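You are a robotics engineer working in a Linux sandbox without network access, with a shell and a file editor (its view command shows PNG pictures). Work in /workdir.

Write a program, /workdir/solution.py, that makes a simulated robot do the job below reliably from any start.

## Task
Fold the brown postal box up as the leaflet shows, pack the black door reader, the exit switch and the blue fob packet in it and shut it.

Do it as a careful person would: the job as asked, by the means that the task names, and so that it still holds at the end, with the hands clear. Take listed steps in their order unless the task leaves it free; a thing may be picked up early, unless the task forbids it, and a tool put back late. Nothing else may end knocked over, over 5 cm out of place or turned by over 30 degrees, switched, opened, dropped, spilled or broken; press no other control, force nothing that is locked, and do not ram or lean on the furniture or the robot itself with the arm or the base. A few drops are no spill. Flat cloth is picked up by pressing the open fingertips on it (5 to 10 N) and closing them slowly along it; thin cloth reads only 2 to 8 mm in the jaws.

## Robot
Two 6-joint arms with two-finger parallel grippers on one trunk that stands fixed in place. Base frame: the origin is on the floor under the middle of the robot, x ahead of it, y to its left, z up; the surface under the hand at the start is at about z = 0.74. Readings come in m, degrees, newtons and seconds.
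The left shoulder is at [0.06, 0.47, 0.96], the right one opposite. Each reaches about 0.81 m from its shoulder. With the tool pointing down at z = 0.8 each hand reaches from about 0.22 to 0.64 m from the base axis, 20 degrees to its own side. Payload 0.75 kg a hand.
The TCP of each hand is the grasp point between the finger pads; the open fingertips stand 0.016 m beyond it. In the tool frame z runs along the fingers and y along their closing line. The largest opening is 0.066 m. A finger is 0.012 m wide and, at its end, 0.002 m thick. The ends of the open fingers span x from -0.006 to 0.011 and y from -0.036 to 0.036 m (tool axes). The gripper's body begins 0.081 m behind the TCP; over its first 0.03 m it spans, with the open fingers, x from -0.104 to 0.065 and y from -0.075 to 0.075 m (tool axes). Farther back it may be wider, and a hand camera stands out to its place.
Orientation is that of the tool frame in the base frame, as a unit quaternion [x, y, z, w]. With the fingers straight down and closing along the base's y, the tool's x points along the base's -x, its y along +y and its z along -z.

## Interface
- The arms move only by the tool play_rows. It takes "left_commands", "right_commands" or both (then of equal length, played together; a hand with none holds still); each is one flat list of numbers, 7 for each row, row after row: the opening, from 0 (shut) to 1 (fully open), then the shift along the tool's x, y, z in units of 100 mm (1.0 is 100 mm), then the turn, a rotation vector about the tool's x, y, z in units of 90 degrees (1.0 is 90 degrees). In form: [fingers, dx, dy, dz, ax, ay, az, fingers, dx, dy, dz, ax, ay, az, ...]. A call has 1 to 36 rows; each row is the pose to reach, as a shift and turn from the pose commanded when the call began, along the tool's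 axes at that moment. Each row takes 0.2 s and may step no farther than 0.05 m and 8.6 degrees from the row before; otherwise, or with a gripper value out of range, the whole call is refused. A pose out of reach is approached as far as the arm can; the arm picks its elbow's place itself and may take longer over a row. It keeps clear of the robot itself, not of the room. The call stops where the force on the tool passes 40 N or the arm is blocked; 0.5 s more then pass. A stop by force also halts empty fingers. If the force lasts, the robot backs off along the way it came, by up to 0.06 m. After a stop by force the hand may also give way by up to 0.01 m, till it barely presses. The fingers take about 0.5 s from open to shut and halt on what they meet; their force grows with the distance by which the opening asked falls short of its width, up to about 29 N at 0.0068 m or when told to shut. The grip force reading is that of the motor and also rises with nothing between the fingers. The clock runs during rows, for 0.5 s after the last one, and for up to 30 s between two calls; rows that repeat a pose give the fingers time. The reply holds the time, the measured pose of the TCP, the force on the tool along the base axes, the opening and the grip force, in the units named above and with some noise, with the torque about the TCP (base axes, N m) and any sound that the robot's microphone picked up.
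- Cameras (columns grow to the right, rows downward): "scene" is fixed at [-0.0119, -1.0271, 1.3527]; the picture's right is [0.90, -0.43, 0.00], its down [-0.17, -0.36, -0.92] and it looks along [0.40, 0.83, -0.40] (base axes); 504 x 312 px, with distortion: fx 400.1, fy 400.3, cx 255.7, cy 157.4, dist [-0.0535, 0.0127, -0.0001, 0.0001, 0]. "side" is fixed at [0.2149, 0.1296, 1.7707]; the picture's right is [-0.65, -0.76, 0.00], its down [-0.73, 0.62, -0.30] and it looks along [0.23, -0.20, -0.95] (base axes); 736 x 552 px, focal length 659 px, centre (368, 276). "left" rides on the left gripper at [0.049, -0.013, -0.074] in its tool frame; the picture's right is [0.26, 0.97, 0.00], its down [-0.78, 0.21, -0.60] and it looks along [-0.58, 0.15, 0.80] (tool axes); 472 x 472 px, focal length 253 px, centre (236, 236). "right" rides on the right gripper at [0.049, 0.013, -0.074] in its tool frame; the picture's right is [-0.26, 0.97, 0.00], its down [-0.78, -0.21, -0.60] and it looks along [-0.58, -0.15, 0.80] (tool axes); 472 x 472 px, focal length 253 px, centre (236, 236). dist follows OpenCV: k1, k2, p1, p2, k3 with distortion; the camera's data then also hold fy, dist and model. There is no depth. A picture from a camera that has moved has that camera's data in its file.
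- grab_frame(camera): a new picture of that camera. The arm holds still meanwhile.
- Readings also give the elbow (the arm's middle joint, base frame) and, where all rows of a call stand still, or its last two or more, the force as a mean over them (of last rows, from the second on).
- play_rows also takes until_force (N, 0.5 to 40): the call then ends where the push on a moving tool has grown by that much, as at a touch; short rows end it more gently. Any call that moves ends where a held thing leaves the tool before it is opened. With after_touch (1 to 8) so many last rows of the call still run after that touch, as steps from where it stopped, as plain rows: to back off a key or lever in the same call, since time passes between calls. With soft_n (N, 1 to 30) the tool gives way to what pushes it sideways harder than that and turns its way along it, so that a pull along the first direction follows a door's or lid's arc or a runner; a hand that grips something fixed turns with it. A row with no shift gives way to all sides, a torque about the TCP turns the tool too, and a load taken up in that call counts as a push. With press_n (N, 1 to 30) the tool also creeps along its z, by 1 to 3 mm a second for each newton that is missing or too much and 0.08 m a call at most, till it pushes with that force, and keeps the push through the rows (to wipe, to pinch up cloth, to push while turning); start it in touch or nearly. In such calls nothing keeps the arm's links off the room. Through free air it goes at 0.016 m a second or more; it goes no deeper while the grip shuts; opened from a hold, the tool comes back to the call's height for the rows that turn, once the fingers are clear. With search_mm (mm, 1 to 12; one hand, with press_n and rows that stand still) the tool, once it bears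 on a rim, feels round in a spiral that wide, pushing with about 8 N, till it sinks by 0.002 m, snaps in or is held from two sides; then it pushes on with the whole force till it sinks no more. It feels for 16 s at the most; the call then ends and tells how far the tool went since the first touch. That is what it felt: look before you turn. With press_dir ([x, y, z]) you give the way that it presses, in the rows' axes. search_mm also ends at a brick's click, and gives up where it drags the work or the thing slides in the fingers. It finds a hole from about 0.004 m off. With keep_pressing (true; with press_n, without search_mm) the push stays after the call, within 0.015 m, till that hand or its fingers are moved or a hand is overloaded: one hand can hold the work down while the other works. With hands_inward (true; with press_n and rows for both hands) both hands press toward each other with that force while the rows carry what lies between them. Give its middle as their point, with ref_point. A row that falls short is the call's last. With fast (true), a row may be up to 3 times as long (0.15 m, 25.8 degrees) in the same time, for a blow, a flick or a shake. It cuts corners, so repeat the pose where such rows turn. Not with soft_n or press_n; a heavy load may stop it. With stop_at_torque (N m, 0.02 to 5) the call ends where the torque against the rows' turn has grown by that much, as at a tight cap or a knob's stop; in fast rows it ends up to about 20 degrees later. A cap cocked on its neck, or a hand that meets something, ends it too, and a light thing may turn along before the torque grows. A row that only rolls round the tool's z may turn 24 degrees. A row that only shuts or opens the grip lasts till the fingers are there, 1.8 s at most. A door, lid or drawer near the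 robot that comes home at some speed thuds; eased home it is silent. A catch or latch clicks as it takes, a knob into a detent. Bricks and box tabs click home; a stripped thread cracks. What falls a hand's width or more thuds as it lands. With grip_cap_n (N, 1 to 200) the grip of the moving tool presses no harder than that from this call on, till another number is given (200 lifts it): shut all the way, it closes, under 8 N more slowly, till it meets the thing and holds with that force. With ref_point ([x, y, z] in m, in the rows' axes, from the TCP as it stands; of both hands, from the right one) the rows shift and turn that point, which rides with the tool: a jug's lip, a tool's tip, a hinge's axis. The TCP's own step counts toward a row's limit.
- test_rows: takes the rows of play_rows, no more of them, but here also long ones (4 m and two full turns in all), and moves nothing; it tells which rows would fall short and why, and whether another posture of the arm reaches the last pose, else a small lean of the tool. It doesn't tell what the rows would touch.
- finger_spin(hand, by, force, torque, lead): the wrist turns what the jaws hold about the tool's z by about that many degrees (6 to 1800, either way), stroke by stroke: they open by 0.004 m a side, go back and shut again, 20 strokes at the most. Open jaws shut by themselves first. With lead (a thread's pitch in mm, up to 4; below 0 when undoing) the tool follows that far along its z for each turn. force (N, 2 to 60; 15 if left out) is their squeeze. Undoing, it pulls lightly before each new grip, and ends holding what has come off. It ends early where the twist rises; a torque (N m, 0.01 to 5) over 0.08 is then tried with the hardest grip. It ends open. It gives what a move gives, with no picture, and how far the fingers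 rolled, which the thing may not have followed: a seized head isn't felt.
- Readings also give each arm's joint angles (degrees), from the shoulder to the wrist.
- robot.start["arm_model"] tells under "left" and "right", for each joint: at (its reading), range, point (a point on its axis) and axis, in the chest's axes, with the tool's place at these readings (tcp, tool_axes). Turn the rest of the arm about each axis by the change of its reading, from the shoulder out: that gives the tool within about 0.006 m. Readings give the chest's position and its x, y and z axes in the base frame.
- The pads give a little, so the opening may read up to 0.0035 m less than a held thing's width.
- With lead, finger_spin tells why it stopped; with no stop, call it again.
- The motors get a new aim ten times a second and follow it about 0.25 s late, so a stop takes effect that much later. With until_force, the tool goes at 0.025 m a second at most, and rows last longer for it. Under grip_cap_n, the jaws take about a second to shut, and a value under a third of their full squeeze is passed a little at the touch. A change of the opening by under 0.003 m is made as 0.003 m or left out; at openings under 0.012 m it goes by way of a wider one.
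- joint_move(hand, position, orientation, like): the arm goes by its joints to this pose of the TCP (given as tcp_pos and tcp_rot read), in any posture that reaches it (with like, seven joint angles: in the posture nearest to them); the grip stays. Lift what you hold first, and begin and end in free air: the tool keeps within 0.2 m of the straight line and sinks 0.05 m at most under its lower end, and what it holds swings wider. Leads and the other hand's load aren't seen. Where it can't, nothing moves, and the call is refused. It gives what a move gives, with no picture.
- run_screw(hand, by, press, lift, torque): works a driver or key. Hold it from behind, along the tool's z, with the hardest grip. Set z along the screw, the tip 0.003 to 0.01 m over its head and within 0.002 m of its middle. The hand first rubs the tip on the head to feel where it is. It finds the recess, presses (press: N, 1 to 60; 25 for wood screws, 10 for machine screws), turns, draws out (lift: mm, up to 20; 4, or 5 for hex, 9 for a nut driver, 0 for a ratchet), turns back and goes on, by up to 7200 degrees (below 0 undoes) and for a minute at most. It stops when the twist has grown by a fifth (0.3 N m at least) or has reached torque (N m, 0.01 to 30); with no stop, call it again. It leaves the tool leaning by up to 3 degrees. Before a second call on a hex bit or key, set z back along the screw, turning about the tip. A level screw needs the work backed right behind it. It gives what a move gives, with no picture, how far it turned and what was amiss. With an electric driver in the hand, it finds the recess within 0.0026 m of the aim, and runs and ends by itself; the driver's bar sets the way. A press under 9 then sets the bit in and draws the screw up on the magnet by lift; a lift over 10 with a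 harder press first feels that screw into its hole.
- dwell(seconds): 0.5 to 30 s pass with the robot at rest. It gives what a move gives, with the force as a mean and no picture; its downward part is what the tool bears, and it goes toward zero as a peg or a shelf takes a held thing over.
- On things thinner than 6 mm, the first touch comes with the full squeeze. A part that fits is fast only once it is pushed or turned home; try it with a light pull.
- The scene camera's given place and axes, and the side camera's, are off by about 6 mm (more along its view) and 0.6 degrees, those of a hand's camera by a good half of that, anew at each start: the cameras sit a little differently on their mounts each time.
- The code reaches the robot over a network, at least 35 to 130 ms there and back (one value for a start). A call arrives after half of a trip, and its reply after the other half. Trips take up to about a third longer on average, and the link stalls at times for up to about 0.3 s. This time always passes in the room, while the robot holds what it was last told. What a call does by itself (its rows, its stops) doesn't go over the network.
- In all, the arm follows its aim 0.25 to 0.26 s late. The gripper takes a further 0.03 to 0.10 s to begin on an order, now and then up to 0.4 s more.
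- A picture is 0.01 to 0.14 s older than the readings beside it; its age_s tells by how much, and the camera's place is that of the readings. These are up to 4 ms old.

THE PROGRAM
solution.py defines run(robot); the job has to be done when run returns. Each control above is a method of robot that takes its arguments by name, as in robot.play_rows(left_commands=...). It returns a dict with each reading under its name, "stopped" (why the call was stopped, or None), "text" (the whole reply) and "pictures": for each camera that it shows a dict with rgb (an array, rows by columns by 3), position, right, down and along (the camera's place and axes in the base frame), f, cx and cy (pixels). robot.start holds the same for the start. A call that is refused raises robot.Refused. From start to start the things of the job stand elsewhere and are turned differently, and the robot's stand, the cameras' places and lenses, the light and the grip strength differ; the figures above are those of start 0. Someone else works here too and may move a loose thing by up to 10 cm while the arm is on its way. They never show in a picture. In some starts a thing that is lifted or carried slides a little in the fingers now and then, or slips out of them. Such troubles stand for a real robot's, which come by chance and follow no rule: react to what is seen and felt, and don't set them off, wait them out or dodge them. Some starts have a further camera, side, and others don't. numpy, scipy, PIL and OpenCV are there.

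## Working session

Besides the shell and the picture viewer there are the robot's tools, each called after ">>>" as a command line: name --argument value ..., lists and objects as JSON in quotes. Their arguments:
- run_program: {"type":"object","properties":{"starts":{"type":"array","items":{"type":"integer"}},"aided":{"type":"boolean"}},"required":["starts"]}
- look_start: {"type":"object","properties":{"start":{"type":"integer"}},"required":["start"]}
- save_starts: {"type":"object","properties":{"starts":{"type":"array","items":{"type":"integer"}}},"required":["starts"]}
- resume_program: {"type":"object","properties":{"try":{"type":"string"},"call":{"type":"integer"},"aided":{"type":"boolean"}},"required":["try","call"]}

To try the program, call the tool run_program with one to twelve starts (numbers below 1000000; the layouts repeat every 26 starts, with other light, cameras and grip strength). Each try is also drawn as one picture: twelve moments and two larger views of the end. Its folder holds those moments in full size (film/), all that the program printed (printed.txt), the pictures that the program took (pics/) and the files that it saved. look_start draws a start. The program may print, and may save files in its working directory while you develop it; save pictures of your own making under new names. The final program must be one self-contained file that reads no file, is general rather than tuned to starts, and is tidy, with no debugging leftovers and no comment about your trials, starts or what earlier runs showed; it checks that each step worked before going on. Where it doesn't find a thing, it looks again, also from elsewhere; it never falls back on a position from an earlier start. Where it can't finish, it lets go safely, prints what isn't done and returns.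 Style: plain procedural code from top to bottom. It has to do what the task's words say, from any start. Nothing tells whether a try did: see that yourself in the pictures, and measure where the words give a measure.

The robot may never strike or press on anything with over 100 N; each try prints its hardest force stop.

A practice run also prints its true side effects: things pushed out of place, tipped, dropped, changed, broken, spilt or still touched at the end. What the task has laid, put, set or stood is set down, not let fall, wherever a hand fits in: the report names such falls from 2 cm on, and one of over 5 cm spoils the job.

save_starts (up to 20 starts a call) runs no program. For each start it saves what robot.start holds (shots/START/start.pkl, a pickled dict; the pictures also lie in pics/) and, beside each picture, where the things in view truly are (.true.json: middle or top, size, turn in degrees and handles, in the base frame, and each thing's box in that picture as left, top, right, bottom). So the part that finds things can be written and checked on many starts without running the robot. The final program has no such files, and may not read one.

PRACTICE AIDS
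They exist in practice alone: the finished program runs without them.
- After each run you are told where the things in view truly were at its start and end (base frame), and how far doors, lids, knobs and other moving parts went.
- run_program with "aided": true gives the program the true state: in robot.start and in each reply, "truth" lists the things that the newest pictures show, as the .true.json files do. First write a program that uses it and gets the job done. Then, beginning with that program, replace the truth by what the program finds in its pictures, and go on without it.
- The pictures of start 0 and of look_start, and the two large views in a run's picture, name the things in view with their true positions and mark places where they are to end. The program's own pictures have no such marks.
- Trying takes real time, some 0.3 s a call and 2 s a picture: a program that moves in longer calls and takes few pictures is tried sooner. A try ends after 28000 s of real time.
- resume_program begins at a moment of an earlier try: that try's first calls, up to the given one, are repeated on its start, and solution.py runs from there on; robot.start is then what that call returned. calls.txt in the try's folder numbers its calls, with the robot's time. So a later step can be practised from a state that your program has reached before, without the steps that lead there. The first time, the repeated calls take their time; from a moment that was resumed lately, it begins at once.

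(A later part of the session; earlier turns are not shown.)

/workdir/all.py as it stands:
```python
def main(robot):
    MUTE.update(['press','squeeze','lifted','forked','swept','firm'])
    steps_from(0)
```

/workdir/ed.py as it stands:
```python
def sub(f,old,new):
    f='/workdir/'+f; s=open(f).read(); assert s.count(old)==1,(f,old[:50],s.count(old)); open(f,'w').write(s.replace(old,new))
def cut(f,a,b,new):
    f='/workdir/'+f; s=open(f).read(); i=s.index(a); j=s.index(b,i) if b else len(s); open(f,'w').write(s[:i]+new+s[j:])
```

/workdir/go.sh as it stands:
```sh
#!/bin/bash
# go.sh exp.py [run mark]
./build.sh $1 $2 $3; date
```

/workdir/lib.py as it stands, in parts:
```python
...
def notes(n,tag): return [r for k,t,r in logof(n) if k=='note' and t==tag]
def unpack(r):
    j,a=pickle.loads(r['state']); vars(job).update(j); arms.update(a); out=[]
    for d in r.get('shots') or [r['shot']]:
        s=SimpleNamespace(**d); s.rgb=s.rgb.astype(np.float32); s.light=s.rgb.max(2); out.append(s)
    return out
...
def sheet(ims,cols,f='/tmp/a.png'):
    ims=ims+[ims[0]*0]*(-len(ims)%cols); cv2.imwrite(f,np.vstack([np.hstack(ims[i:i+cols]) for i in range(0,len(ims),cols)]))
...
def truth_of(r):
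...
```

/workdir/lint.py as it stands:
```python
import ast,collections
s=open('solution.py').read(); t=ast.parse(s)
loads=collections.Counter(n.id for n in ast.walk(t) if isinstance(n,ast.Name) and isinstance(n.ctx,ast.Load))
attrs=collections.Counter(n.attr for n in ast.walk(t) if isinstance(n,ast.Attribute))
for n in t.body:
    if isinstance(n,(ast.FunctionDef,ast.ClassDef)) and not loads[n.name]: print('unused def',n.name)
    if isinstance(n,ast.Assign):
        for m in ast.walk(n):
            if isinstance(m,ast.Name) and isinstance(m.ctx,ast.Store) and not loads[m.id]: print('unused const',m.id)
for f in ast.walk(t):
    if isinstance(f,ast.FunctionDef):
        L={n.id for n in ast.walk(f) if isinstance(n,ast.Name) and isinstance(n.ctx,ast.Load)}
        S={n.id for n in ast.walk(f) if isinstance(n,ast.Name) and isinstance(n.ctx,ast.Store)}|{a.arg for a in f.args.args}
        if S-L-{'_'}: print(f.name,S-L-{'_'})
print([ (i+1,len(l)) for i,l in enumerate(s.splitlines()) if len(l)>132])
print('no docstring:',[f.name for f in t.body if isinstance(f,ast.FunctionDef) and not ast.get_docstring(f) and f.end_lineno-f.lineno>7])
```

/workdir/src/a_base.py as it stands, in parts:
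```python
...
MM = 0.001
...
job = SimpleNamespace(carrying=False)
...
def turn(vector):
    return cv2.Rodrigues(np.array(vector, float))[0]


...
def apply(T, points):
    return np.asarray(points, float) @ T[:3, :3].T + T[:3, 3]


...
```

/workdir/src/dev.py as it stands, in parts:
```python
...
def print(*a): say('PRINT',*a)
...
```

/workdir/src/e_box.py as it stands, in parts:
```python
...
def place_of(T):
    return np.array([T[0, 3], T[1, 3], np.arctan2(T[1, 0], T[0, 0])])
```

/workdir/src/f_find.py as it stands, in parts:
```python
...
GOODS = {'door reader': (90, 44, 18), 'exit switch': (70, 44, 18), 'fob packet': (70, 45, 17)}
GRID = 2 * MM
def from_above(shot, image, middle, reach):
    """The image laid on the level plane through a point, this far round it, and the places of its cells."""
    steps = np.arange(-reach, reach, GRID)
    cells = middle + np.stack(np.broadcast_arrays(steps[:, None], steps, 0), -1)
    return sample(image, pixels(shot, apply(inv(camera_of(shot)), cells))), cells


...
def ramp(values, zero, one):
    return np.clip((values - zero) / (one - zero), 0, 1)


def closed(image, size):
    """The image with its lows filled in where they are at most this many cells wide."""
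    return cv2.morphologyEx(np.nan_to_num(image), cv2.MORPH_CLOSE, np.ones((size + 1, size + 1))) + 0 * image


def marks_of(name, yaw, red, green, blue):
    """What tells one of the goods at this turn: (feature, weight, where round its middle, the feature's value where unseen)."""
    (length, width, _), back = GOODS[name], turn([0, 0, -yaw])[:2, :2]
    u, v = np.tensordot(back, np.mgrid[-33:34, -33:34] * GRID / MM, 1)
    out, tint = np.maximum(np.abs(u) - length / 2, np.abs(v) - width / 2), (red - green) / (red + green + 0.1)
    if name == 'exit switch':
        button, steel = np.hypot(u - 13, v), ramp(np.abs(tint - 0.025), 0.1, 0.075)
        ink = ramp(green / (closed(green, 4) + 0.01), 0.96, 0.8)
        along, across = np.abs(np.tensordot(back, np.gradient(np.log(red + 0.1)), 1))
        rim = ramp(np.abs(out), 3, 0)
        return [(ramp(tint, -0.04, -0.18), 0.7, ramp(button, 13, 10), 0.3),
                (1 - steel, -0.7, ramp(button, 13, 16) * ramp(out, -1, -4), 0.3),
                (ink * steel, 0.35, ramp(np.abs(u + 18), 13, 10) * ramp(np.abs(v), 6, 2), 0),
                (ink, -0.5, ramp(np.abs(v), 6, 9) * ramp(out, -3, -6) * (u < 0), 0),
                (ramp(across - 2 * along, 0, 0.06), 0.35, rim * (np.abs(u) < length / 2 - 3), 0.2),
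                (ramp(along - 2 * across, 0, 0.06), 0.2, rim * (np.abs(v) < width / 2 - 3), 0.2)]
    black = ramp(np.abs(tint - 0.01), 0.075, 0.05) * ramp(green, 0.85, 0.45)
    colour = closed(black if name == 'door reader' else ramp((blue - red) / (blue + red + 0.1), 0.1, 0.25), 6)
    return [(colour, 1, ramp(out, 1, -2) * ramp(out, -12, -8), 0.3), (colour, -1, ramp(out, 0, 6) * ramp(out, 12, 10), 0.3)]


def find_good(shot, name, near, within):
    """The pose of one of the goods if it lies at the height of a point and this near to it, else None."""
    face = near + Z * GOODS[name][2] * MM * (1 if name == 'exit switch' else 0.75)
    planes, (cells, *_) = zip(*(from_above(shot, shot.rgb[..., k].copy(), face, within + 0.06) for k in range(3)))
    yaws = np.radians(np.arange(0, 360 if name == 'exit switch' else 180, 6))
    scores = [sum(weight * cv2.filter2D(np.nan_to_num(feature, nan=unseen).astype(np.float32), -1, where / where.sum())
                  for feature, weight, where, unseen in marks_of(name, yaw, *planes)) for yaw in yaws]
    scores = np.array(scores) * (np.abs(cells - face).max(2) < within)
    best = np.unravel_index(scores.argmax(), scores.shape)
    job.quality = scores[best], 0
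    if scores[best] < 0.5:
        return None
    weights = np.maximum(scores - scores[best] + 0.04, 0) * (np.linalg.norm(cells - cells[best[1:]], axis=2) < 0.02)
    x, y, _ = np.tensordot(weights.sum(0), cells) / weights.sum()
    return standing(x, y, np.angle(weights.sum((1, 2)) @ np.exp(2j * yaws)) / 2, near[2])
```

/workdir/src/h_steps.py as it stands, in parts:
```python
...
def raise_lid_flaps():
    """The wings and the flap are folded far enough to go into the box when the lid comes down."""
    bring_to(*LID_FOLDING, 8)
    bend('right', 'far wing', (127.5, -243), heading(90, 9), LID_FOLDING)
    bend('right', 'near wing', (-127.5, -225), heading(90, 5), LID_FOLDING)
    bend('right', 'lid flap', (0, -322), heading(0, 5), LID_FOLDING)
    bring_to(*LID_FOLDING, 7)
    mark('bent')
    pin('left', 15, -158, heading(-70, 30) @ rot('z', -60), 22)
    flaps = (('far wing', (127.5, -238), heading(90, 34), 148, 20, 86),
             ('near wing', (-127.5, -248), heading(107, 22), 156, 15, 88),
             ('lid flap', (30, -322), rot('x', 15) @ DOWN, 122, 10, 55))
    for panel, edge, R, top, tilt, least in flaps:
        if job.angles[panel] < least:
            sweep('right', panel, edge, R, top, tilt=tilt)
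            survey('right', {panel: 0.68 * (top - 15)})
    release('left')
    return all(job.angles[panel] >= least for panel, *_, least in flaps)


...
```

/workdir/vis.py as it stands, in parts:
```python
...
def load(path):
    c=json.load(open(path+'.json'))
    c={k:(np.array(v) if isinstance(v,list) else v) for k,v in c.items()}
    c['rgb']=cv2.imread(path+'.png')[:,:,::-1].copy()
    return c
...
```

View /tmp/a.png

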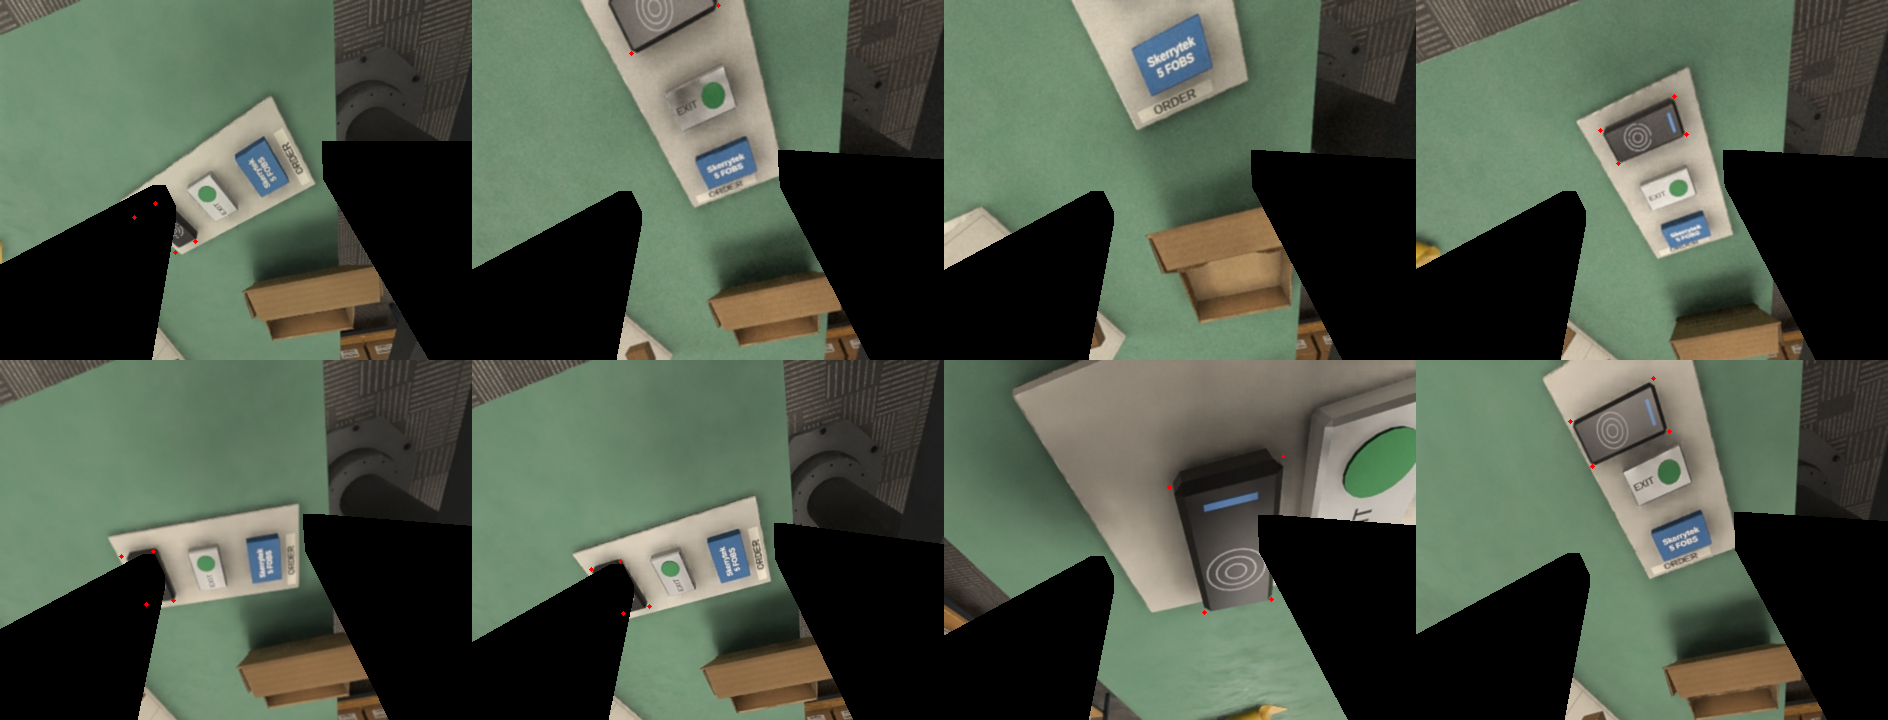

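```bash
cd /workdir && cat > eg2.py <<'E'
from lib import *
import lib,os
if not os.path.exists('/tmp/dr.pkl'):
    R=[]
    for d in sorted(glob.glob('runs/06[45]_start*')+glob.glob('runs/07[1569]_start*')):
        R+=[(d[14:],r) for r in notes(d[5:],'find_good') if r['name']=='door reader' and r['within']!=0.04]
    pickle.dump(R,open('/tmp/dr.pkl','wb'))
R=pickle.load(open('/tmp/dr.pkl','rb'))
old=lib.marks_of
def variant(size,mix):
    def marks(name, yaw, red, green, blue):
        (length, width, _), back = GOODS[name], turn([0, 0, -yaw])[:2, :2]
        u, v = np.tensordot(back, np.mgrid[-33:34, -33:34] * GRID / MM, 1)
        out, tint = np.maximum(np.abs(u) - length / 2, np.abs(v) - width / 2), (red - green) / (red + green + 0.1)
        grey=ramp(np.abs(tint - 0.01), 0.075, 0.05); black = grey * ramp(green, 0.85, 0.45)
        colour=closed(black,6); filled=closed(black,size)*closed(grey*ramp(green,1.15,0.9),6)
        return [(mix*filled+(1-mix)*colour, 1, ramp(out, 1, -2) * ramp(out, -12, -8), 0.3), (colour, -1, ramp(out, 0, 6) * ramp(out, 12, 10), 0.3)]
    return marks
for label,f in {'a':[('old',old),('22/1',variant(22,1))],'b':[('22/.5',variant(22,.5)),('14/1',variant(14,1))]}[sys.argv[1]]:
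    lib.marks_of=f; rows=[]
    for d,r in R:
        s=unpack(r)[0]; B,A,T=truth_of(r); t=T.get(r['name'])
        F=find_good(s,r['name'],r['near'],r['within'])
        if t: rows.append((d,r['n'],job.quality[0],np.nan if F is None else np.linalg.norm((F[:3,3]-apply(job.to_cal,t['centre']))[:2])*1000,np.nan if F is None else abs((np.degrees(place_of(F)[2])-t['yaw']+90)%180-90)))
    A=np.array([r[2:] for r in rows]); print(label,len(A),'q',np.percentile(A[:,0],[5,10,25,50]),'err',np.nanpercentile(A[:,1],[50,90,99]),'yaw',np.nanpercentile(A[:,2],[50,90,99]))
    print('  ',*['%s/%d:%.2f/%.0f'%r[:4] for r in rows if not r[3]<9 or r[2]<0.56])
E
python3 - <<'E'
exec(open('/workdir/eg2.py').read().split("R=pickle.load(open('/tmp/dr.pkl','rb'))")[0])
E
(python3 eg2.py b > /tmp/a.txt 2>&1 &) ; python3 eg2.py a; sleep 20; cat /tmp/a.txt
```

```text
old 308 q [0.47 0.63 0.72 0.81] err [2.69 5.04 7.73] yaw [0.95 2.   3.  ]
   144/436:0.46/nan 144/439:0.48/nan 151/393:0.43/nan 142/380:0.57/12 156/428:0.43/nan 159/474:0.47/nan 168/420:0.54/13 170/466:0.48/nan 170/469:0.47/nan 170/478:0.44/nan 170/483:0.48/nan 170/486:0.47/nan 171/407:0.40/nan 177/404:0.44/nan 182/414:0.43/nan 187/450:0.22/nan 187/453:0.19/nan 187/456:0.37/nan 187/459:0.43/nan 194/403:0.45/nan 196/439:0.48/nan 196/442:0.47/nan 197/399:0.47/nan
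22/1 308 q [0.48 0.69 0.8  0.89] err [2.84 5.27 8.45] yaw [0.91 2.   2.93]
   144/436:0.50/4 144/439:0.48/nan 151/393:0.45/nan 142/380:0.60/12 156/428:0.44/nan 168/420:0.57/13 170/466:0.48/nan 170/469:0.47/nan 170/478:0.58/12 170/486:0.47/nan 171/407:0.43/nan 177/404:0.46/nan 182/414:0.46/nan 187/450:0.22/nan 187/453:0.21/nan 187/456:0.42/nan 187/459:0.44/nan 194/403:0.46/nan 196/439:0.48/nan 196/442:0.47/nan 197/399:0.47/nan
22/.5 308 q [0.48 0.68 0.78 0.84] err [2.76 5.17 8.25] yaw [0.91 1.95 2.99]
   144/436:0.46/nan 144/439:0.48/nan 151/393:0.44/nan 142/380:0.59/12 156/428:0.43/nan 159/474:0.52/8 168/420:0.55/13 170/466:0.48/nan 170/469:0.47/nan 170/478:0.51/12 170/486:0.47/nan 171/407:0.42/nan 177/404:0.45/nan 182/414:0.44/nan 187/450:0.22/nan 187/453:0.19/nan 187/456:0.39/nan 187/459:0.43/nan 194/403:0.45/nan 196/439:0.48/nan 196/442:0.47/nan 197/399:0.47/nan
14/1 308 q [0.48 0.67 0.76 0.83] err [2.83 5.32 7.85] yaw [0.87 1.95 2.89]
   144/436:0.46/nan 144/439:0.48/nan 151/393:0.45/nan 142/380:0.57/12 156/428:0.44/nan 159/474:0.54/8 168/420:0.57/13 170/466:0.48/nan 170/469:0.47/nan 170/478:0.49/nan 170/486:0.47/nan 171/407:0.42/nan 177/404:0.46/nan 182/414:0.46/nan 187/450:0.22/nan 187/453:0.19/nan 187/456:0.39/nan 187/459:0.43/nan 194/403:0.46/nan 196/439:0.48/nan 196/442:0.47/nan 197/399:0.47/nan
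```

```bash
cd /workdir && cat > /tmp/p.py <<'E'
import sys; sys.path.insert(0,'/workdir')
from ed import *
cut('src/f_find.py',"    black = ramp(np.abs(tint - 0.01)","\n\ndef find_good",'''    if name == 'door reader':
        grey = ramp(np.abs(tint - 0.01), 0.075, 0.05)
        colour = closed(grey * ramp(green, 0.85, 0.45), 6)
        face = closed(colour, 22) * closed(grey * ramp(green, 1.15, 0.9), 6)
    else:
        face = colour = closed(ramp((blue - red) / (blue + red + 0.1), 0.1, 0.25), 6)
    return [(face, 1, ramp(out, 1, -2) * ramp(out, -12, -8), 0.3), (colour, -1, ramp(out, 0, 6) * ramp(out, 12, 10), 0.3)]
''')
sub('src/f_find.py',"job.quality = scores[best], 0","job.quality = scores[best], cells[best[1:]]")
E
python3 /tmp/p.py; cat > eg3.py <<'E'
from lib import *
R=pickle.load(open('/tmp/dr.pkl','rb')); ims=[]
for d,r in R:
    if f"{d}/{r['n']}" in '144/439 170/466 170/469 170/486 196/439 196/442 187/456 187/459 177/404'.split():
        s=unpack(r)[0]; find_good(s,r['name'],r['near'],r['within']); print(d,r['n'],job.quality[0],job.quality[1]*1000)
        if d in('196','187'):
            im=np.dstack([from_above(s,s.rgb[...,k].copy(),np.array([.43,-.3,.74]),.4)[0] for k in(2,1,0)]); ims.append((np.nan_to_num(im)*140).clip(0,255).astype(np.uint8)[::-1,::-1])
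sheet(ims,4)
E
python3 eg3.py
```

```text
144 439 0.47626585 [ 230.  -270.   761.5]
170 466 0.48094893 [ 232.  -380.   761.5]
170 469 0.46938092 [ 232.  -264.   761.5]
170 486 0.47145027 [ 232.  -270.   761.5]
177 404 0.46074635 [ 288.  -392.   761.5]
187 456 0.415882 [ 480.  -586.   761.5]
187 459 0.4360719 [388.    4.  761.5]
196 439 0.47589278 [ 232.  -376.   761.5]
196 442 0.469773 [ 232.  -258.   761.5]
```

View /tmp/a.png

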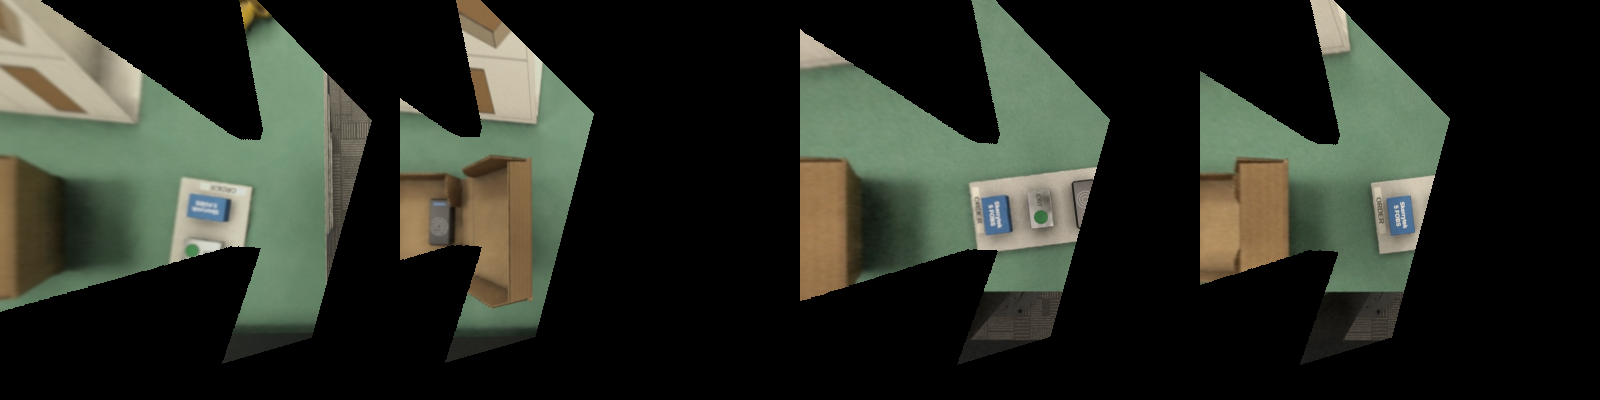

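```bash
cd /workdir && sed -i 's/(colour, -1, ramp(out, 0, 6)/(colour, -1.25, ramp(out, 0, 6)/' src/f_find.py && cat > eg4.py <<'E'
from lib import *
name=sys.argv[1]; rows=[]
for d in sorted(glob.glob('runs/06[45]_start*')+glob.glob('runs/07[1569]_start*')):
    for r in notes(d[5:],'find_good'):
        if r['name']!=name or r['within']==0.04: continue
        s=unpack(r)[0]; B,A,T=truth_of(r); t=T.get(name); F=find_good(s,name,r['near'],r['within'])
        if t: rows.append((d[14:],r['n'],job.quality[0],np.linalg.norm(((job.quality[1] if F is None else F[:3,3])-apply(job.to_cal,t['centre']))[:2])*1000))
A=np.array([r[2:] for r in rows]); print(name,len(A),'q',np.percentile(A[:,0],[5,10,25,50]),'err',np.nanpercentile(A[:,1],[50,90]))
print('  ',*['%s/%d:%.2f/%.0f'%r for r in rows if not r[3]<9 or r[2]<0.56])
E
(python3 eg4.py 'fob packet' > /tmp/a.txt 2>&1 &) ; python3 eg4.py 'door reader'; sleep 10; cat /tmp/a.txt
```

```text
door reader 308 q [0.44 0.69 0.79 0.88] err [2.89 6.05]
   144/436:0.47/3 144/439:0.35/277 151/393:0.32/335 142/380:0.57/12 156/428:0.32/2 159/474:0.54/8 168/420:0.54/13 170/466:0.44/39 170/469:0.38/197 170/478:0.52/13 170/486:0.36/171 171/407:0.30/308 177/404:0.33/333 182/414:0.39/1 187/450:0.16/418 187/453:0.20/32 187/456:0.33/600 187/459:0.43/4 194/403:0.38/15 196/439:0.35/211 196/442:0.34/284 197/399:0.45/7
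fob packet 278 q [0.58 0.84 0.88 0.91] err [1.84 4.28]
   154/447:0.50/2 157/480:0.38/3 159/570:0.13/418 159/573:0.13/319 159/576:0.13/533 174/473:0.54/7 174/480:0.50/9 180/547:0.49/1 183/491:0.35/2 184/508:0.54/3 192/461:0.55/7 198/555:0.13/420 198/558:0.14/317 198/561:0.13/536
```

```bash
cd /workdir && grep -h -o "fw=[0-9]*([0-9]*)" runs/07[1569]_start*/out.txt | awk -F'[=()]' '$3>60{print $3}' | sort -n | uniq -c | tr '\n' ' '; echo; for d in runs/07[1569]_start*; do awk '/MARK bent/{f=1} /MARK s5/{f=0} f' $d/out.txt | grep -o "fw=[0-9]*([0-9]*)" | tr '\n' ' '; done; echo; for d in runs/07[1569]_start*; do awk '/MARK bent/{f=1} /MARK s5/{f=0} f' $d/out.txt | grep -o "nw=[0-9]*([0-9]*)" | tr '\n' ' '; done
```

```text
      1 67       1 89      48 90       4 91       9 92       8 93       3 94      10 95      12 96       7 97       1 98       8 99       2 100       1 101 
fw=91(93) fw=95(96) fw=97(97) fw=99(99) fw=93(93) fw=91(92) fw=97(98) fw=97(97) fw=67(67) fw=95(95) fw=95(96) fw=92(93) fw=95(96) fw=95(96) fw=95(96) fw=91(92) fw=94(95) fw=95(96) fw=94(95) fw=95(95) fw=92(93) fw=91(92) fw=90(90) fw=95(96) fw=95(95) fw=97(97) fw=99(100) fw=92(93) fw=99(101) fw=100(100) fw=92(91) fw=92(92) fw=94(94) fw=92(92) fw=96(97) fw=99(99) fw=96(96) fw=97(99) fw=96(96) fw=95(96) fw=94(94) fw=95(96) fw=95(96) fw=96(97) fw=104(99) fw=104(99) fw=104(99) fw=98(95) fw=94(94) 
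nw=98(96) nw=101(96) nw=100(96) nw=95(93) nw=97(96) nw=99(97) nw=101(96) nw=100(96) nw=94(93) nw=62(60) nw=97(96) nw=97(96) nw=97(95) nw=100(96) nw=94(93) nw=105(97) nw=105(97) nw=97(96) nw=98(96) nw=99(97) nw=98(96) nw=98(97) nw=96(95) nw=97(96) nw=98(96) nw=96(95) nw=101(97) nw=96(95) nw=98(96) nw=98(97) nw=101(96) nw=100(96) nw=101(97) nw=98(97) nw=98(97) nw=98(97) nw=100(96) nw=97(96) nw=95(94) nw=98(97) nw=97(96) nw=98(97) nw=97(96) nw=98(96) nw=100(98) nw=98(97) nw=97(96) nw=98(97) nw=96(94) nw=96(94) nw=97(96) 
```

```bash
cd /workdir && sed -i "s/heading(90, 34), 148, 20, 86)/heading(90, 34), 146, 20, 86)/" src/h_steps.py
./go.sh all.py
```

```text
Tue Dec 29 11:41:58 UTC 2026
```

>>> run_program --starts '[196,198,201,202,203,204,205,206,207,208,209,210]' --aided true

```text
start 196: the program ran to its end; ended at 1118 s after 557 calls; force stops 0; side effects: none; picture: runs/080_start196/film.png
truly, at the start (base frame, m): brown postal box middle [0.45, 0.1, 0.741], turned -180.0 degrees; black door reader middle [0.424, -0.474, 0.757], turned -173.0 degrees; brown postal box inside top [0.45, 0.098, 0.743], turned -180.0 degrees; exit switch middle [0.413, -0.389, 0.757], turned -173.0 degrees; blue fob packet middle [0.403, -0.307, 0.756], turned -173.0 degrees; brown postal box right back ear middle [0.335, -0.006, 0.741], turned to 0.0 degrees (shut 90.0, open 0.0); brown postal box right side middle [0.334, 0.1, 0.741], turned to 0.0 degrees (shut 90.0, open 0.0); brown postal box back wall middle [0.45, -0.006, 0.741], turned to -0.0 degrees (shut 90.0, open 0.0); brown postal box right lid wing middle [0.345, -0.11, 0.741], turned to 0.0 degrees (shut 90.0, open 0.0); brown postal box right front ear middle [0.334, 0.207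, 0.741], turned to -0.0 degrees (shut 90.0, open 0.0); order board middle [0.412, -0.384, 0.744], turned -173.0 degrees; brown postal box lid middle [0.45, -0.107, 0.741], turned to 0.0 degrees (shut 90.0, open 0.0); brown postal box lid flap middle [0.45, -0.203, 0.741], turned to 0.0 degrees (shut 90.0, open 0.0); brown postal box front wall middle [0.45, 0.205, 0.741], turned to -0.0 degrees (shut 90.0, open 0.0); brown postal box wall top middle [0.45, 0.233, 0.741], turned to -0.0 degrees (shut 90.0, open 0.0); brown postal box left back ear middle [0.565, -0.006, 0.741], turned to 0.0 degrees (shut 90.0, open 0.0)
truly, at the end (base frame, m): brown postal box middle [0.384, 0.058, 0.741], turned 180.0 degrees; black door reader middle [0.383, 0.015, 0.752], turned -179.0 degrees; brown postal box inside top [0.384, 0.056, 0.743], turned 180.0 degrees; exit switch middle [0.412, 0.081, 0.752], turned -89.0 degrees; blue fob packet middle [0.351, 0.083, 0.751], turned -90.0 degrees; order board middle [0.413, -0.384, 0.744], turned -173.0 degrees; brown postal box wall top middle [0.384, 0.136, 0.79], turned to 90.3 degrees (shut 90.0, open 0.0); brown postal box right front ear middle [0.322, 0.136, 0.766], turned to 89.6 degrees (shut 90.0, open 0.0); brown postal box front wall middle [0.384, 0.139, 0.766], turned to 89.4 degrees (shut 90.0, open 0.0); brown postal box lid flap middle [0.384, 0.128, 0.772], turned to 87.6 degrees (shut 90.0, open 0.0); brown postal box inner wall middle [0.384, 0.132, 0.766], turned to 88.9 degrees (shut 90.0, open 0.0); brown postal box left front ear middle [0.447, 0.136, 0.766], turned to 89.6 degrees (shut 90.0, open 0.0); brown postal box lid middle [0.384, 0.05, 0.791], turned to 91.9 degrees (shut 90.0, open 0.0); brown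 postal box right lid wing middle [0.298, 0.054, 0.772], turned to 91.4 degrees (shut 90.0, open 0.0); brown postal box right side middle [0.293, 0.058, 0.766], turned to 89.9 degrees (shut 90.0, open 0.0); brown postal box back wall middle [0.384, -0.025, 0.766], turned to 87.3 degrees (shut 90.0, open 0.0)
truly, parts that move: brown postal box right back ear turns from 90 (shut) to 0 (open) degrees: 0 at the start, -70.6 to 152.7 on the way, 89.4 at the end; brown postal box right side turns from 90 (shut) to 0 (open) degrees: 0 at the start, 0 to 158.3 on the way, 89.9 at the end; brown postal box back wall turns from 90 (shut) to 0 (open) degrees: -0 at the start, -1 to 90.5 on the way, 87.3 at the end; brown postal box right lid wing turns from 90 (shut) to 0 (open) degrees: 0 at the start, 0 to 160.4 on the way, 91.4 at the end; brown postal box right front ear turns from 90 (shut) to 0 (open) degrees: -0 at the start, -70.6 to 154.9 on the way, 89.6 at the end; brown postal box lid turns from 90 (shut) to 0 (open) degrees: 0 at the start, -0.9 to 91.9 on the way, 91.9 at the end; brown postal box lid flap turns from 90 (shut) to 0 (open) degrees: 0 at the start, 0 to 129.7 on the way, 87.6 at the end; brown postal box front wall turns from 90 (shut) to 0 (open) degrees: -0 at the start, -0.7 to 90.4 on the way, 89.4 at the end

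start 198: the program ran to its end; ended at 1090 s after 532 calls; force stops 0; side effects: none; picture: runs/080_start198/film.png
truly, at the start (base frame, m): brown postal box middle [0.45, 0.1, 0.741], turned -180.0 degrees; black door reader middle [0.335, -0.323, 0.757], turned 81.0 degrees; brown postal box inside top [0.45, 0.098, 0.743], turned -180.0 degrees; exit switch middle [0.419, -0.336, 0.757], turned 81.0 degrees; blue fob packet middle [0.501, -0.349, 0.756], turned 81.0 degrees; order board middle [0.424, -0.337, 0.744], turned 81.0 degrees; brown postal box lid flap middle [0.45, -0.203, 0.741], turned to 0.0 degrees (shut 90.0, open 0.0); brown postal box right back ear middle [0.335, -0.006, 0.741], turned to 0.0 degrees (shut 90.0, open 0.0); brown postal box right side middle [0.334, 0.1, 0.741], turned to 0.0 degrees (shut 90.0, open 0.0); brown postal box lid middle [0.45, -0.107, 0.741], turned to 0.0 degrees (shut 90.0, open 0.0); brown postal box right lid wing middle [0.345, -0.11, 0.741], turned to 0.0 degrees (shut 90.0, open 0.0); brown postal box back wall middle [0.45, -0.006, 0.741], turned to -0.0 degrees (shut 90.0, open 0.0); brown postal box left lid wing middle [0.555, -0.11, 0.741], turned to 0.0 degrees (shut 90.0, open 0.0); brown postal box right front ear middle [0.334, 0.207, 0.741], turned to -0.0 degrees (shut 90.0, open 0.0); brown postal box front wall middle [0.45, 0.205, 0.741], turned to -0.0 degrees (shut 90.0, open 0.0); brown postal box wall top middle [0.45, 0.233, 0.741], turned to -0.0 degrees (shut 90.0, open 0.0)
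truly, at the end (base frame, m): brown postal box middle [0.376, 0.059, 0.741], turned -180.0 degrees; black door reader middle [0.378, 0.011, 0.752], turned 0.0 degrees; exit switch middle [0.407, 0.081, 0.752], turned 90.0 degrees; blue fob packet middle [0.342, 0.081, 0.751], turned 90.0 degrees; order board middle [0.424, -0.337, 0.744], turned 81.0 degrees; brown postal box wall top middle [0.376, 0.137, 0.79], turned to 90.4 degrees (shut 90.0, open 0.0); brown postal box right front ear middle [0.314, 0.137, 0.766], turned to 89.6 degrees (shut 90.0, open 0.0); brown postal box front wall middle [0.376, 0.141, 0.766], turned to 89.4 degrees (shut 90.0, open 0.0); brown postal box lid flap middle [0.376, 0.129, 0.772], turned to 87.7 degrees (shut 90.0, open 0.0); brown postal box inner wall middle [0.376, 0.134, 0.766], turned to 88.8 degrees (shut 90.0, open 0.0); brown postal box left front ear middle [0.438, 0.138, 0.766], turned to 89.6 degrees (shut 90.0, open 0.0); brown postal box lid middle [0.376, 0.052, 0.791], turned to 91.8 degrees (shut 90.0, open 0.0); brown postal box right lid wing middle [0.29, 0.055, 0.772], turned to 90.5 degrees (shut 90.0, open 0.0); brown postal box right side middle [0.285, 0.058, 0.766], turned to 89.9 degrees (shut 90.0, open 0.0); brown postal box back wall middle [0.377, -0.024, 0.766], turned to 87.4 degrees (shut 90.0, open 0.0); brown postal box right back ear middle [0.312, -0.02, 0.765], turned to 90.1 degrees (shut 90.0, open 0.0)
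truly, parts that move: brown postal box lid flap turns from 90 (shut) to 0 (open) degrees: 0 at the start, 0 to 125.8 on the way, 87.7 at the end; brown postal box right back ear turns from 90 (shut) to 0 (open) degrees: 0 at the start, -70.5 to 154 on the way, 90.1 at the end; brown postal box right side turns from 90 (shut) to 0 (open) degrees: 0 at the start, 0 to 158.3 on the way, 89.9 at the end; brown postal box lid turns from 90 (shut) to 0 (open) degrees: 0 at the start, -0.9 to 91.8 on the way, 91.8 at the end; brown postal box right lid wing turns from 90 (shut) to 0 (open) degrees: 0 at the start, 0 to 161.4 on the way, 90.5 at the end; brown postal box back wall turns from 90 (shut) to 0 (open) degrees: -0 at the start, -0.1 to 90.5 on the way, 87.4 at the end; brown postal box left lid wing turns from 90 (shut) to 0 (open) degrees: 0 at the start, 0 to 162.7 on the way, 96.1 at the end; brown postal box right front ear turns from 90 (shut) to 0 (open) degrees: -0 at the start, -70.6 to 153.1 on the way, 89.6 at the end

start 201: the program ran to its end; ended at 1137 s after 563 calls; force stops 0; side effects: none; picture: runs/080_start201/film.png
truly, at the start (base frame, m): brown postal box middle [0.45, 0.05, 0.741], turned -180.0 degrees; black door reader middle [0.513, -0.363, 0.757], turned -75.0 degrees; brown postal box inside top [0.45, 0.048, 0.743], turned -180.0 degrees; exit switch middle [0.43, -0.384, 0.757], turned -75.0 degrees; blue fob packet middle [0.35, -0.405, 0.756], turned -75.0 degrees; order board middle [0.426, -0.386, 0.744], turned -75.0 degrees; brown postal box lid flap middle [0.45, -0.253, 0.741], turned to 0.0 degrees (shut 90.0, open 0.0); brown postal box right lid wing middle [0.345, -0.16, 0.741],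 turned to 0.0 degrees (shut 90.0, open 0.0); brown postal box right side middle [0.334, 0.05, 0.741], turned to 0.0 degrees (shut 90.0, open 0.0); brown postal box lid middle [0.45, -0.157, 0.741], turned to 0.0 degrees (shut 90.0, open 0.0); brown postal box right back ear middle [0.335, -0.056, 0.741], turned to 0.0 degrees (shut 90.0, open 0.0); brown postal box right front ear middle [0.334, 0.157, 0.741], turned to -0.0 degrees (shut 90.0, open 0.0); brown postal box back wall middle [0.45, -0.056, 0.741], turned to -0.0 degrees (shut 90.0, open 0.0); brown postal box left lid wing middle [0.555, -0.16, 0.741], turned to 0.0 degrees (shut 90.0, open 0.0); brown postal box front wall middle [0.45, 0.155, 0.741], turned to -0.0 degrees (shut 90.0, open 0.0); brown postal box wall top middle [0.45, 0.183, 0.741], turned to -0.0 degrees (shut 90.0, open 0.0)
truly, at the end (base frame, m): brown postal box middle [0.379, 0.054, 0.741], turned 180.0 degrees; black door reader middle [0.384, 0.007, 0.752], turned 180.0 degrees; brown postal box inside top [0.379, 0.052, 0.743], turned 180.0 degrees; exit switch middle [0.411, 0.082, 0.752], turned -90.0 degrees; blue fob packet middle [0.35, 0.078, 0.751], turned -91.0 degrees; order board middle [0.426, -0.385, 0.744], turned -75.0 degrees; brown postal box wall top middle [0.38, 0.132, 0.79], turned to 89.7 degrees (shut 90.0, open 0.0); brown postal box right front ear middle [0.318, 0.132, 0.766], turned to 89.6 degrees (shut 90.0, open 0.0); brown postal box front wall middle [0.38, 0.135, 0.766], turned to 89.4 degrees (shut 90.0, open 0.0); brown postal box lid flap middle [0.38, 0.124, 0.779], turned to 89.3 degrees (shut 90.0, open 0.0); brown postal box inner wall middle [0.38, 0.128, 0.766], turned to 89.4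 degrees (shut 90.0, open 0.0); brown postal box left front ear middle [0.442, 0.131, 0.766], turned to 89.6 degrees (shut 90.0, open 0.0); brown postal box lid middle [0.379, 0.046, 0.794], turned to 89.5 degrees (shut 90.0, open 0.0); brown postal box back wall middle [0.379, -0.029, 0.766], turned to 87.1 degrees (shut 90.0, open 0.0); brown postal box right back ear middle [0.314, -0.024, 0.765], turned to 89.4 degrees (shut 90.0, open 0.0); brown postal box right lid wing middle [0.292, 0.051, 0.776], turned to 90.7 degrees (shut 90.0, open 0.0)
truly, parts that move: brown postal box lid flap turns from 90 (shut) to 0 (open) degrees: 0 at the start, 0 to 128.1 on the way, 89.3 at the end; brown postal box right lid wing turns from 90 (shut) to 0 (open) degrees: 0 at the start, 0 to 159.5 on the way, 90.7 at the end; brown postal box right side turns from 90 (shut) to 0 (open) degrees: 0 at the start, 0 to 157.8 on the way, 90 at the end; brown postal box lid turns from 90 (shut) to 0 (open) degrees: 0 at the start, -0.8 to 89.5 on the way, 89.5 at the end; brown postal box right back ear turns from 90 (shut) to 0 (open) degrees: 0 at the start, -69 to 153.3 on the way, 89.4 at the end; brown postal box right front ear turns from 90 (shut) to 0 (open) degrees: -0 at the start, -69 to 155.9 on the way, 89.6 at the end; brown postal box back wall turns from 90 (shut) to 0 (open) degrees: -0 at the start, -0.2 to 90.5 on the way, 87.1 at the end; brown postal box left lid wing turns from 90 (shut) to 0 (open) degrees: 0 at the start, 0 to 154.4 on the way, 91.2 at the end

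start 202: the program ran to its end; ended at 1064 s after 526 calls; force stops 0; side effects: none; picture: runs/080_start202/film.png
truly, at the start (base frame, m): brown postal box middle [0.45, 0.05, 0.741], turned -180.0 degrees; black door reader middle [0.511, -0.414, 0.757], turned -113.0 degrees; brown postal box inside top [0.45, 0.048, 0.743], turned -180.0 degrees; exit switch middle [0.433, -0.381, 0.757], turned -113.0 degrees; blue fob packet middle [0.356, -0.349, 0.756], turned -113.0 degrees; brown postal box right side middle [0.334, 0.05, 0.741], turned to 0.0 degrees (shut 90.0, open 0.0); brown postal box right back ear middle [0.335, -0.056, 0.741], turned to 0.0 degrees (shut 90.0, open 0.0); brown postal box back wall middle [0.45, -0.056, 0.741], turned to -0.0 degrees (shut 90.0, open 0.0); brown postal box right front ear middle [0.334, 0.157, 0.741], turned to -0.0 degrees (shut 90.0, open 0.0); brown postal box front wall middle [0.45, 0.155, 0.741], turned to -0.0 degrees (shut 90.0, open 0.0); order board middle [0.428, -0.379, 0.744], turned -113.0 degrees; brown postal box right lid wing middle [0.345, -0.16, 0.741], turned to 0.0 degrees (shut 90.0, open 0.0); brown postal box wall top middle [0.45, 0.183, 0.741], turned to -0.0 degrees (shut 90.0, open 0.0); brown postal box lid middle [0.45, -0.157, 0.741], turned to 0.0 degrees (shut 90.0, open 0.0); brown postal box inner wall middle [0.45, 0.21, 0.741], turned to 0.0 degrees (shut 90.0, open 0.0); brown postal box left side middle [0.566, 0.05, 0.741], turned to 0.0 degrees (shut 90.0, open 0.0)
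truly, at the end (base frame, m): brown postal box middle [0.386, 0.063, 0.741], turned 179.0 degrees; black door reader middle [0.388, 0.019, 0.752], turned -180.0 degrees; exit switch middle [0.417, 0.085, 0.752], turned -90.0 degrees; blue fob packet middle [0.355, 0.089, 0.751], turned -90.0 degrees; order board middle [0.428, -0.379, 0.744], turned -113.0 degrees; brown postal box wall top middle [0.386, 0.142, 0.79], turned to 90.6 degrees (shut 90.0, open 0.0); brown postal box right front ear middle [0.324, 0.142, 0.766], turned to 89.6 degrees (shut 90.0, open 0.0); brown postal box front wall middle [0.387, 0.145, 0.766], turned to 89.4 degrees (shut 90.0, open 0.0); brown postal box lid flap middle [0.386, 0.133, 0.773], turned to 87.8 degrees (shut 90.0, open 0.0); brown postal box inner wall middle [0.386, 0.138, 0.766], turned to 88.6 degrees (shut 90.0, open 0.0); brown postal box left front ear middle [0.449, 0.141, 0.766], turned to 89.6 degrees (shut 90.0, open 0.0); brown postal box lid middle [0.386, 0.056, 0.791], turned to 91.6 degrees (shut 90.0, open 0.0); brown postal box right lid wing middle [0.299, 0.06, 0.772], turned to 91.2 degrees (shut 90.0, open 0.0); brown postal box right side middle [0.294, 0.064, 0.766], turned to 90.0 degrees (shut 90.0, open 0.0); brown postal box back wall middle [0.385, -0.02, 0.766], turned to 87.3 degrees (shut 90.0, open 0.0); brown postal box right back ear middle [0.32, -0.015, 0.765], turned to 89.4 degrees (shut 90.0, open 0.0)
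truly, parts that move: brown postal box right side turns from 90 (shut) to 0 (open) degrees: 0 at the start, 0 to 158.7 on the way, 90 at the end; brown postal box right back ear turns from 90 (shut) to 0 (open) degrees: 0 at the start, -72 to 152.4 on the way, 89.4 at the end; brown postal box back wall turns from 90 (shut) to 0 (open) degrees: -0 at the start, -1.5 to 90.5 on the way, 87.3 at the end; brown postal box right front ear turns from 90 (shut) to 0 (open) degrees: -0 at the start, -72 to 154.3 on the way, 89.6 at the end; brown postal box front wall turns from 90 (shut) to 0 (open) degrees: -0 at the start, -0.6 to 90.6 on the way, 89.4 at the end; brown postal box right lid wing turns from 90 (shut) to 0 (open) degrees: 0 at the start, 0 to 160.9 on the way, 91.2 at the end; brown postal box wall top turns from 90 (shut) to 0 (open) degrees: -0 at the start, -1.2 to 94.9 on the way, 90.6 at the end; brown postal box lid turns from 90 (shut) to 0 (open) degrees: 0 at the start, -0.9 to 91.6 on the way, 91.6 at the end

start 203: the program ran to its end; ended at 1141 s after 552 calls; force stops 0; side effects: none; picture: runs/080_start203/film.png
truly, at the start (base frame, m): brown postal box middle [0.5, 0.2, 0.741], turned -180.0 degrees; black door reader middle [0.587, -0.252, 0.757], turned -88.0 degrees; brown postal box inside top [0.5, 0.198, 0.743], turned -180.0 degrees; exit switch middle [0.502, -0.256, 0.757], turned -88.0 degrees; blue fob packet middle [0.42, -0.259, 0.756], turned -88.0 degrees; brown postal box right back ear middle [0.385, 0.094, 0.741], turned to 0.0 degrees (shut 90.0, open 0.0); brown postal box right side middle [0.384, 0.2, 0.741], turned to 0.0 degrees (shut 90.0, open 0.0); brown postal box right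 lid wing middle [0.395, -0.01, 0.741], turned to 0.0 degrees (shut 90.0, open 0.0); brown postal box back wall middle [0.5, 0.094, 0.741], turned to -0.0 degrees (shut 90.0, open 0.0); brown postal box lid middle [0.5, -0.007, 0.741], turned to 0.0 degrees (shut 90.0, open 0.0); brown postal box right front ear middle [0.384, 0.307, 0.741], turned to -0.0 degrees (shut 90.0, open 0.0); brown postal box lid flap middle [0.5, -0.103, 0.741], turned to 0.0 degrees (shut 90.0, open 0.0); brown postal box front wall middle [0.5, 0.305, 0.741], turned to -0.0 degrees (shut 90.0, open 0.0); brown postal box left back ear middle [0.615, 0.094, 0.741], turned to 0.0 degrees (shut 90.0, open 0.0); order board middle [0.497, -0.256, 0.744], turned -88.0 degrees; brown postal box wall top middle [0.5, 0.333, 0.741], turned to -0.0 degrees (shut 90.0, open 0.0)
truly, at the end (base frame, m): brown postal box middle [0.379, 0.065, 0.741], turned 179.0 degrees; black door reader middle [0.382, 0.024, 0.752], turned -179.0 degrees; exit switch middle [0.412, 0.09, 0.752], turned -92.0 degrees; blue fob packet middle [0.35, 0.092, 0.751], turned -92.0 degrees; brown postal box wall top middle [0.38, 0.144, 0.79], turned to 89.2 degrees (shut 90.0, open 0.0); order board middle [0.498, -0.256, 0.744], turned -88.0 degrees; brown postal box right front ear middle [0.318, 0.145, 0.766], turned to 89.6 degrees (shut 90.0, open 0.0); brown postal box front wall middle [0.381, 0.147, 0.766], turned to 89.4 degrees (shut 90.0, open 0.0); brown postal box lid flap middle [0.38, 0.136, 0.772], turned to 87.5 degrees (shut 90.0, open 0.0); brown postal box inner wall middle [0.38, 0.14, 0.766], turned to 89.9 degrees (shut 90.0, open 0.0); brown postal box left front ear middle [0.443, 0.143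, 0.766], turned to 89.6 degrees (shut 90.0, open 0.0); brown postal box lid middle [0.379, 0.058, 0.79], turned to 92.0 degrees (shut 90.0, open 0.0); brown postal box right lid wing middle [0.292, 0.063, 0.772], turned to 90.5 degrees (shut 90.0, open 0.0); brown postal box right side middle [0.288, 0.067, 0.766], turned to 90.0 degrees (shut 90.0, open 0.0); brown postal box back wall middle [0.378, -0.017, 0.766], turned to 87.3 degrees (shut 90.0, open 0.0); brown postal box left lid wing middle [0.466, 0.06, 0.772], turned to 91.4 degrees (shut 90.0, open 0.0)
truly, parts that move: brown postal box right back ear turns from 90 (shut) to 0 (open) degrees: 0 at the start, -69.4 to 153.7 on the way, 89.4 at the end; brown postal box right side turns from 90 (shut) to 0 (open) degrees: 0 at the start, 0 to 157.9 on the way, 90 at the end; brown postal box right lid wing turns from 90 (shut) to 0 (open) degrees: 0 at the start, 0 to 157.9 on the way, 90.5 at the end; brown postal box back wall turns from 90 (shut) to 0 (open) degrees: -0 at the start, -0.6 to 90.5 on the way, 87.3 at the end; brown postal box lid turns from 90 (shut) to 0 (open) degrees: 0 at the start, 0 to 92 on the way, 92 at the end; brown postal box right front ear turns from 90 (shut) to 0 (open) degrees: -0 at the start, -69.4 to 154.6 on the way, 89.6 at the end; brown postal box lid flap turns from 90 (shut) to 0 (open) degrees: 0 at the start, 0 to 128.3 on the way, 87.5 at the end; brown postal box front wall turns from 90 (shut) to 0 (open) degrees: -0 at the start, -0.7 to 90.6 on the way, 89.4 at the end

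start 204: the program ran to its end; ended at 1088 s after 537 calls; force stops 0; side effects: none; picture: runs/080_start204/film.png
truly, at the start (base frame, m): brown postal box middle [0.45, 0.15, 0.741], turned -180.0 degrees; black door reader middle [0.512, -0.274, 0.757], turned -86.0 degrees; brown postal box inside top [0.45, 0.148, 0.743], turned -180.0 degrees; exit switch middle [0.427, -0.279, 0.757], turned -86.0 degrees; blue fob packet middle [0.344, -0.284, 0.756], turned -86.0 degrees; brown postal box right side middle [0.334, 0.15, 0.741], turned to 0.0 degrees (shut 90.0, open 0.0); order board middle [0.422, -0.279, 0.744], turned -86.0 degrees; brown postal box back wall middle [0.45, 0.044, 0.741], turned to -0.0 degrees (shut 90.0, open 0.0); brown postal box right back ear middle [0.335, 0.044, 0.741], turned to 0.0 degrees (shut 90.0, open 0.0); brown postal box lid flap middle [0.45, -0.153, 0.741], turned to 0.0 degrees (shut 90.0, open 0.0); brown postal box front wall middle [0.45, 0.255, 0.741], turned to -0.0 degrees (shut 90.0, open 0.0); brown postal box right front ear middle [0.334, 0.257, 0.741], turned to -0.0 degrees (shut 90.0, open 0.0); brown postal box wall top middle [0.45, 0.283, 0.741], turned to -0.0 degrees (shut 90.0, open 0.0); brown postal box left side middle [0.566, 0.15, 0.741], turned to 0.0 degrees (shut 90.0, open 0.0); brown postal box lid middle [0.45, -0.057, 0.741], turned to 0.0 degrees (shut 90.0, open 0.0); brown postal box left back ear middle [0.565, 0.044, 0.741], turned to 0.0 degrees (shut 90.0, open 0.0)
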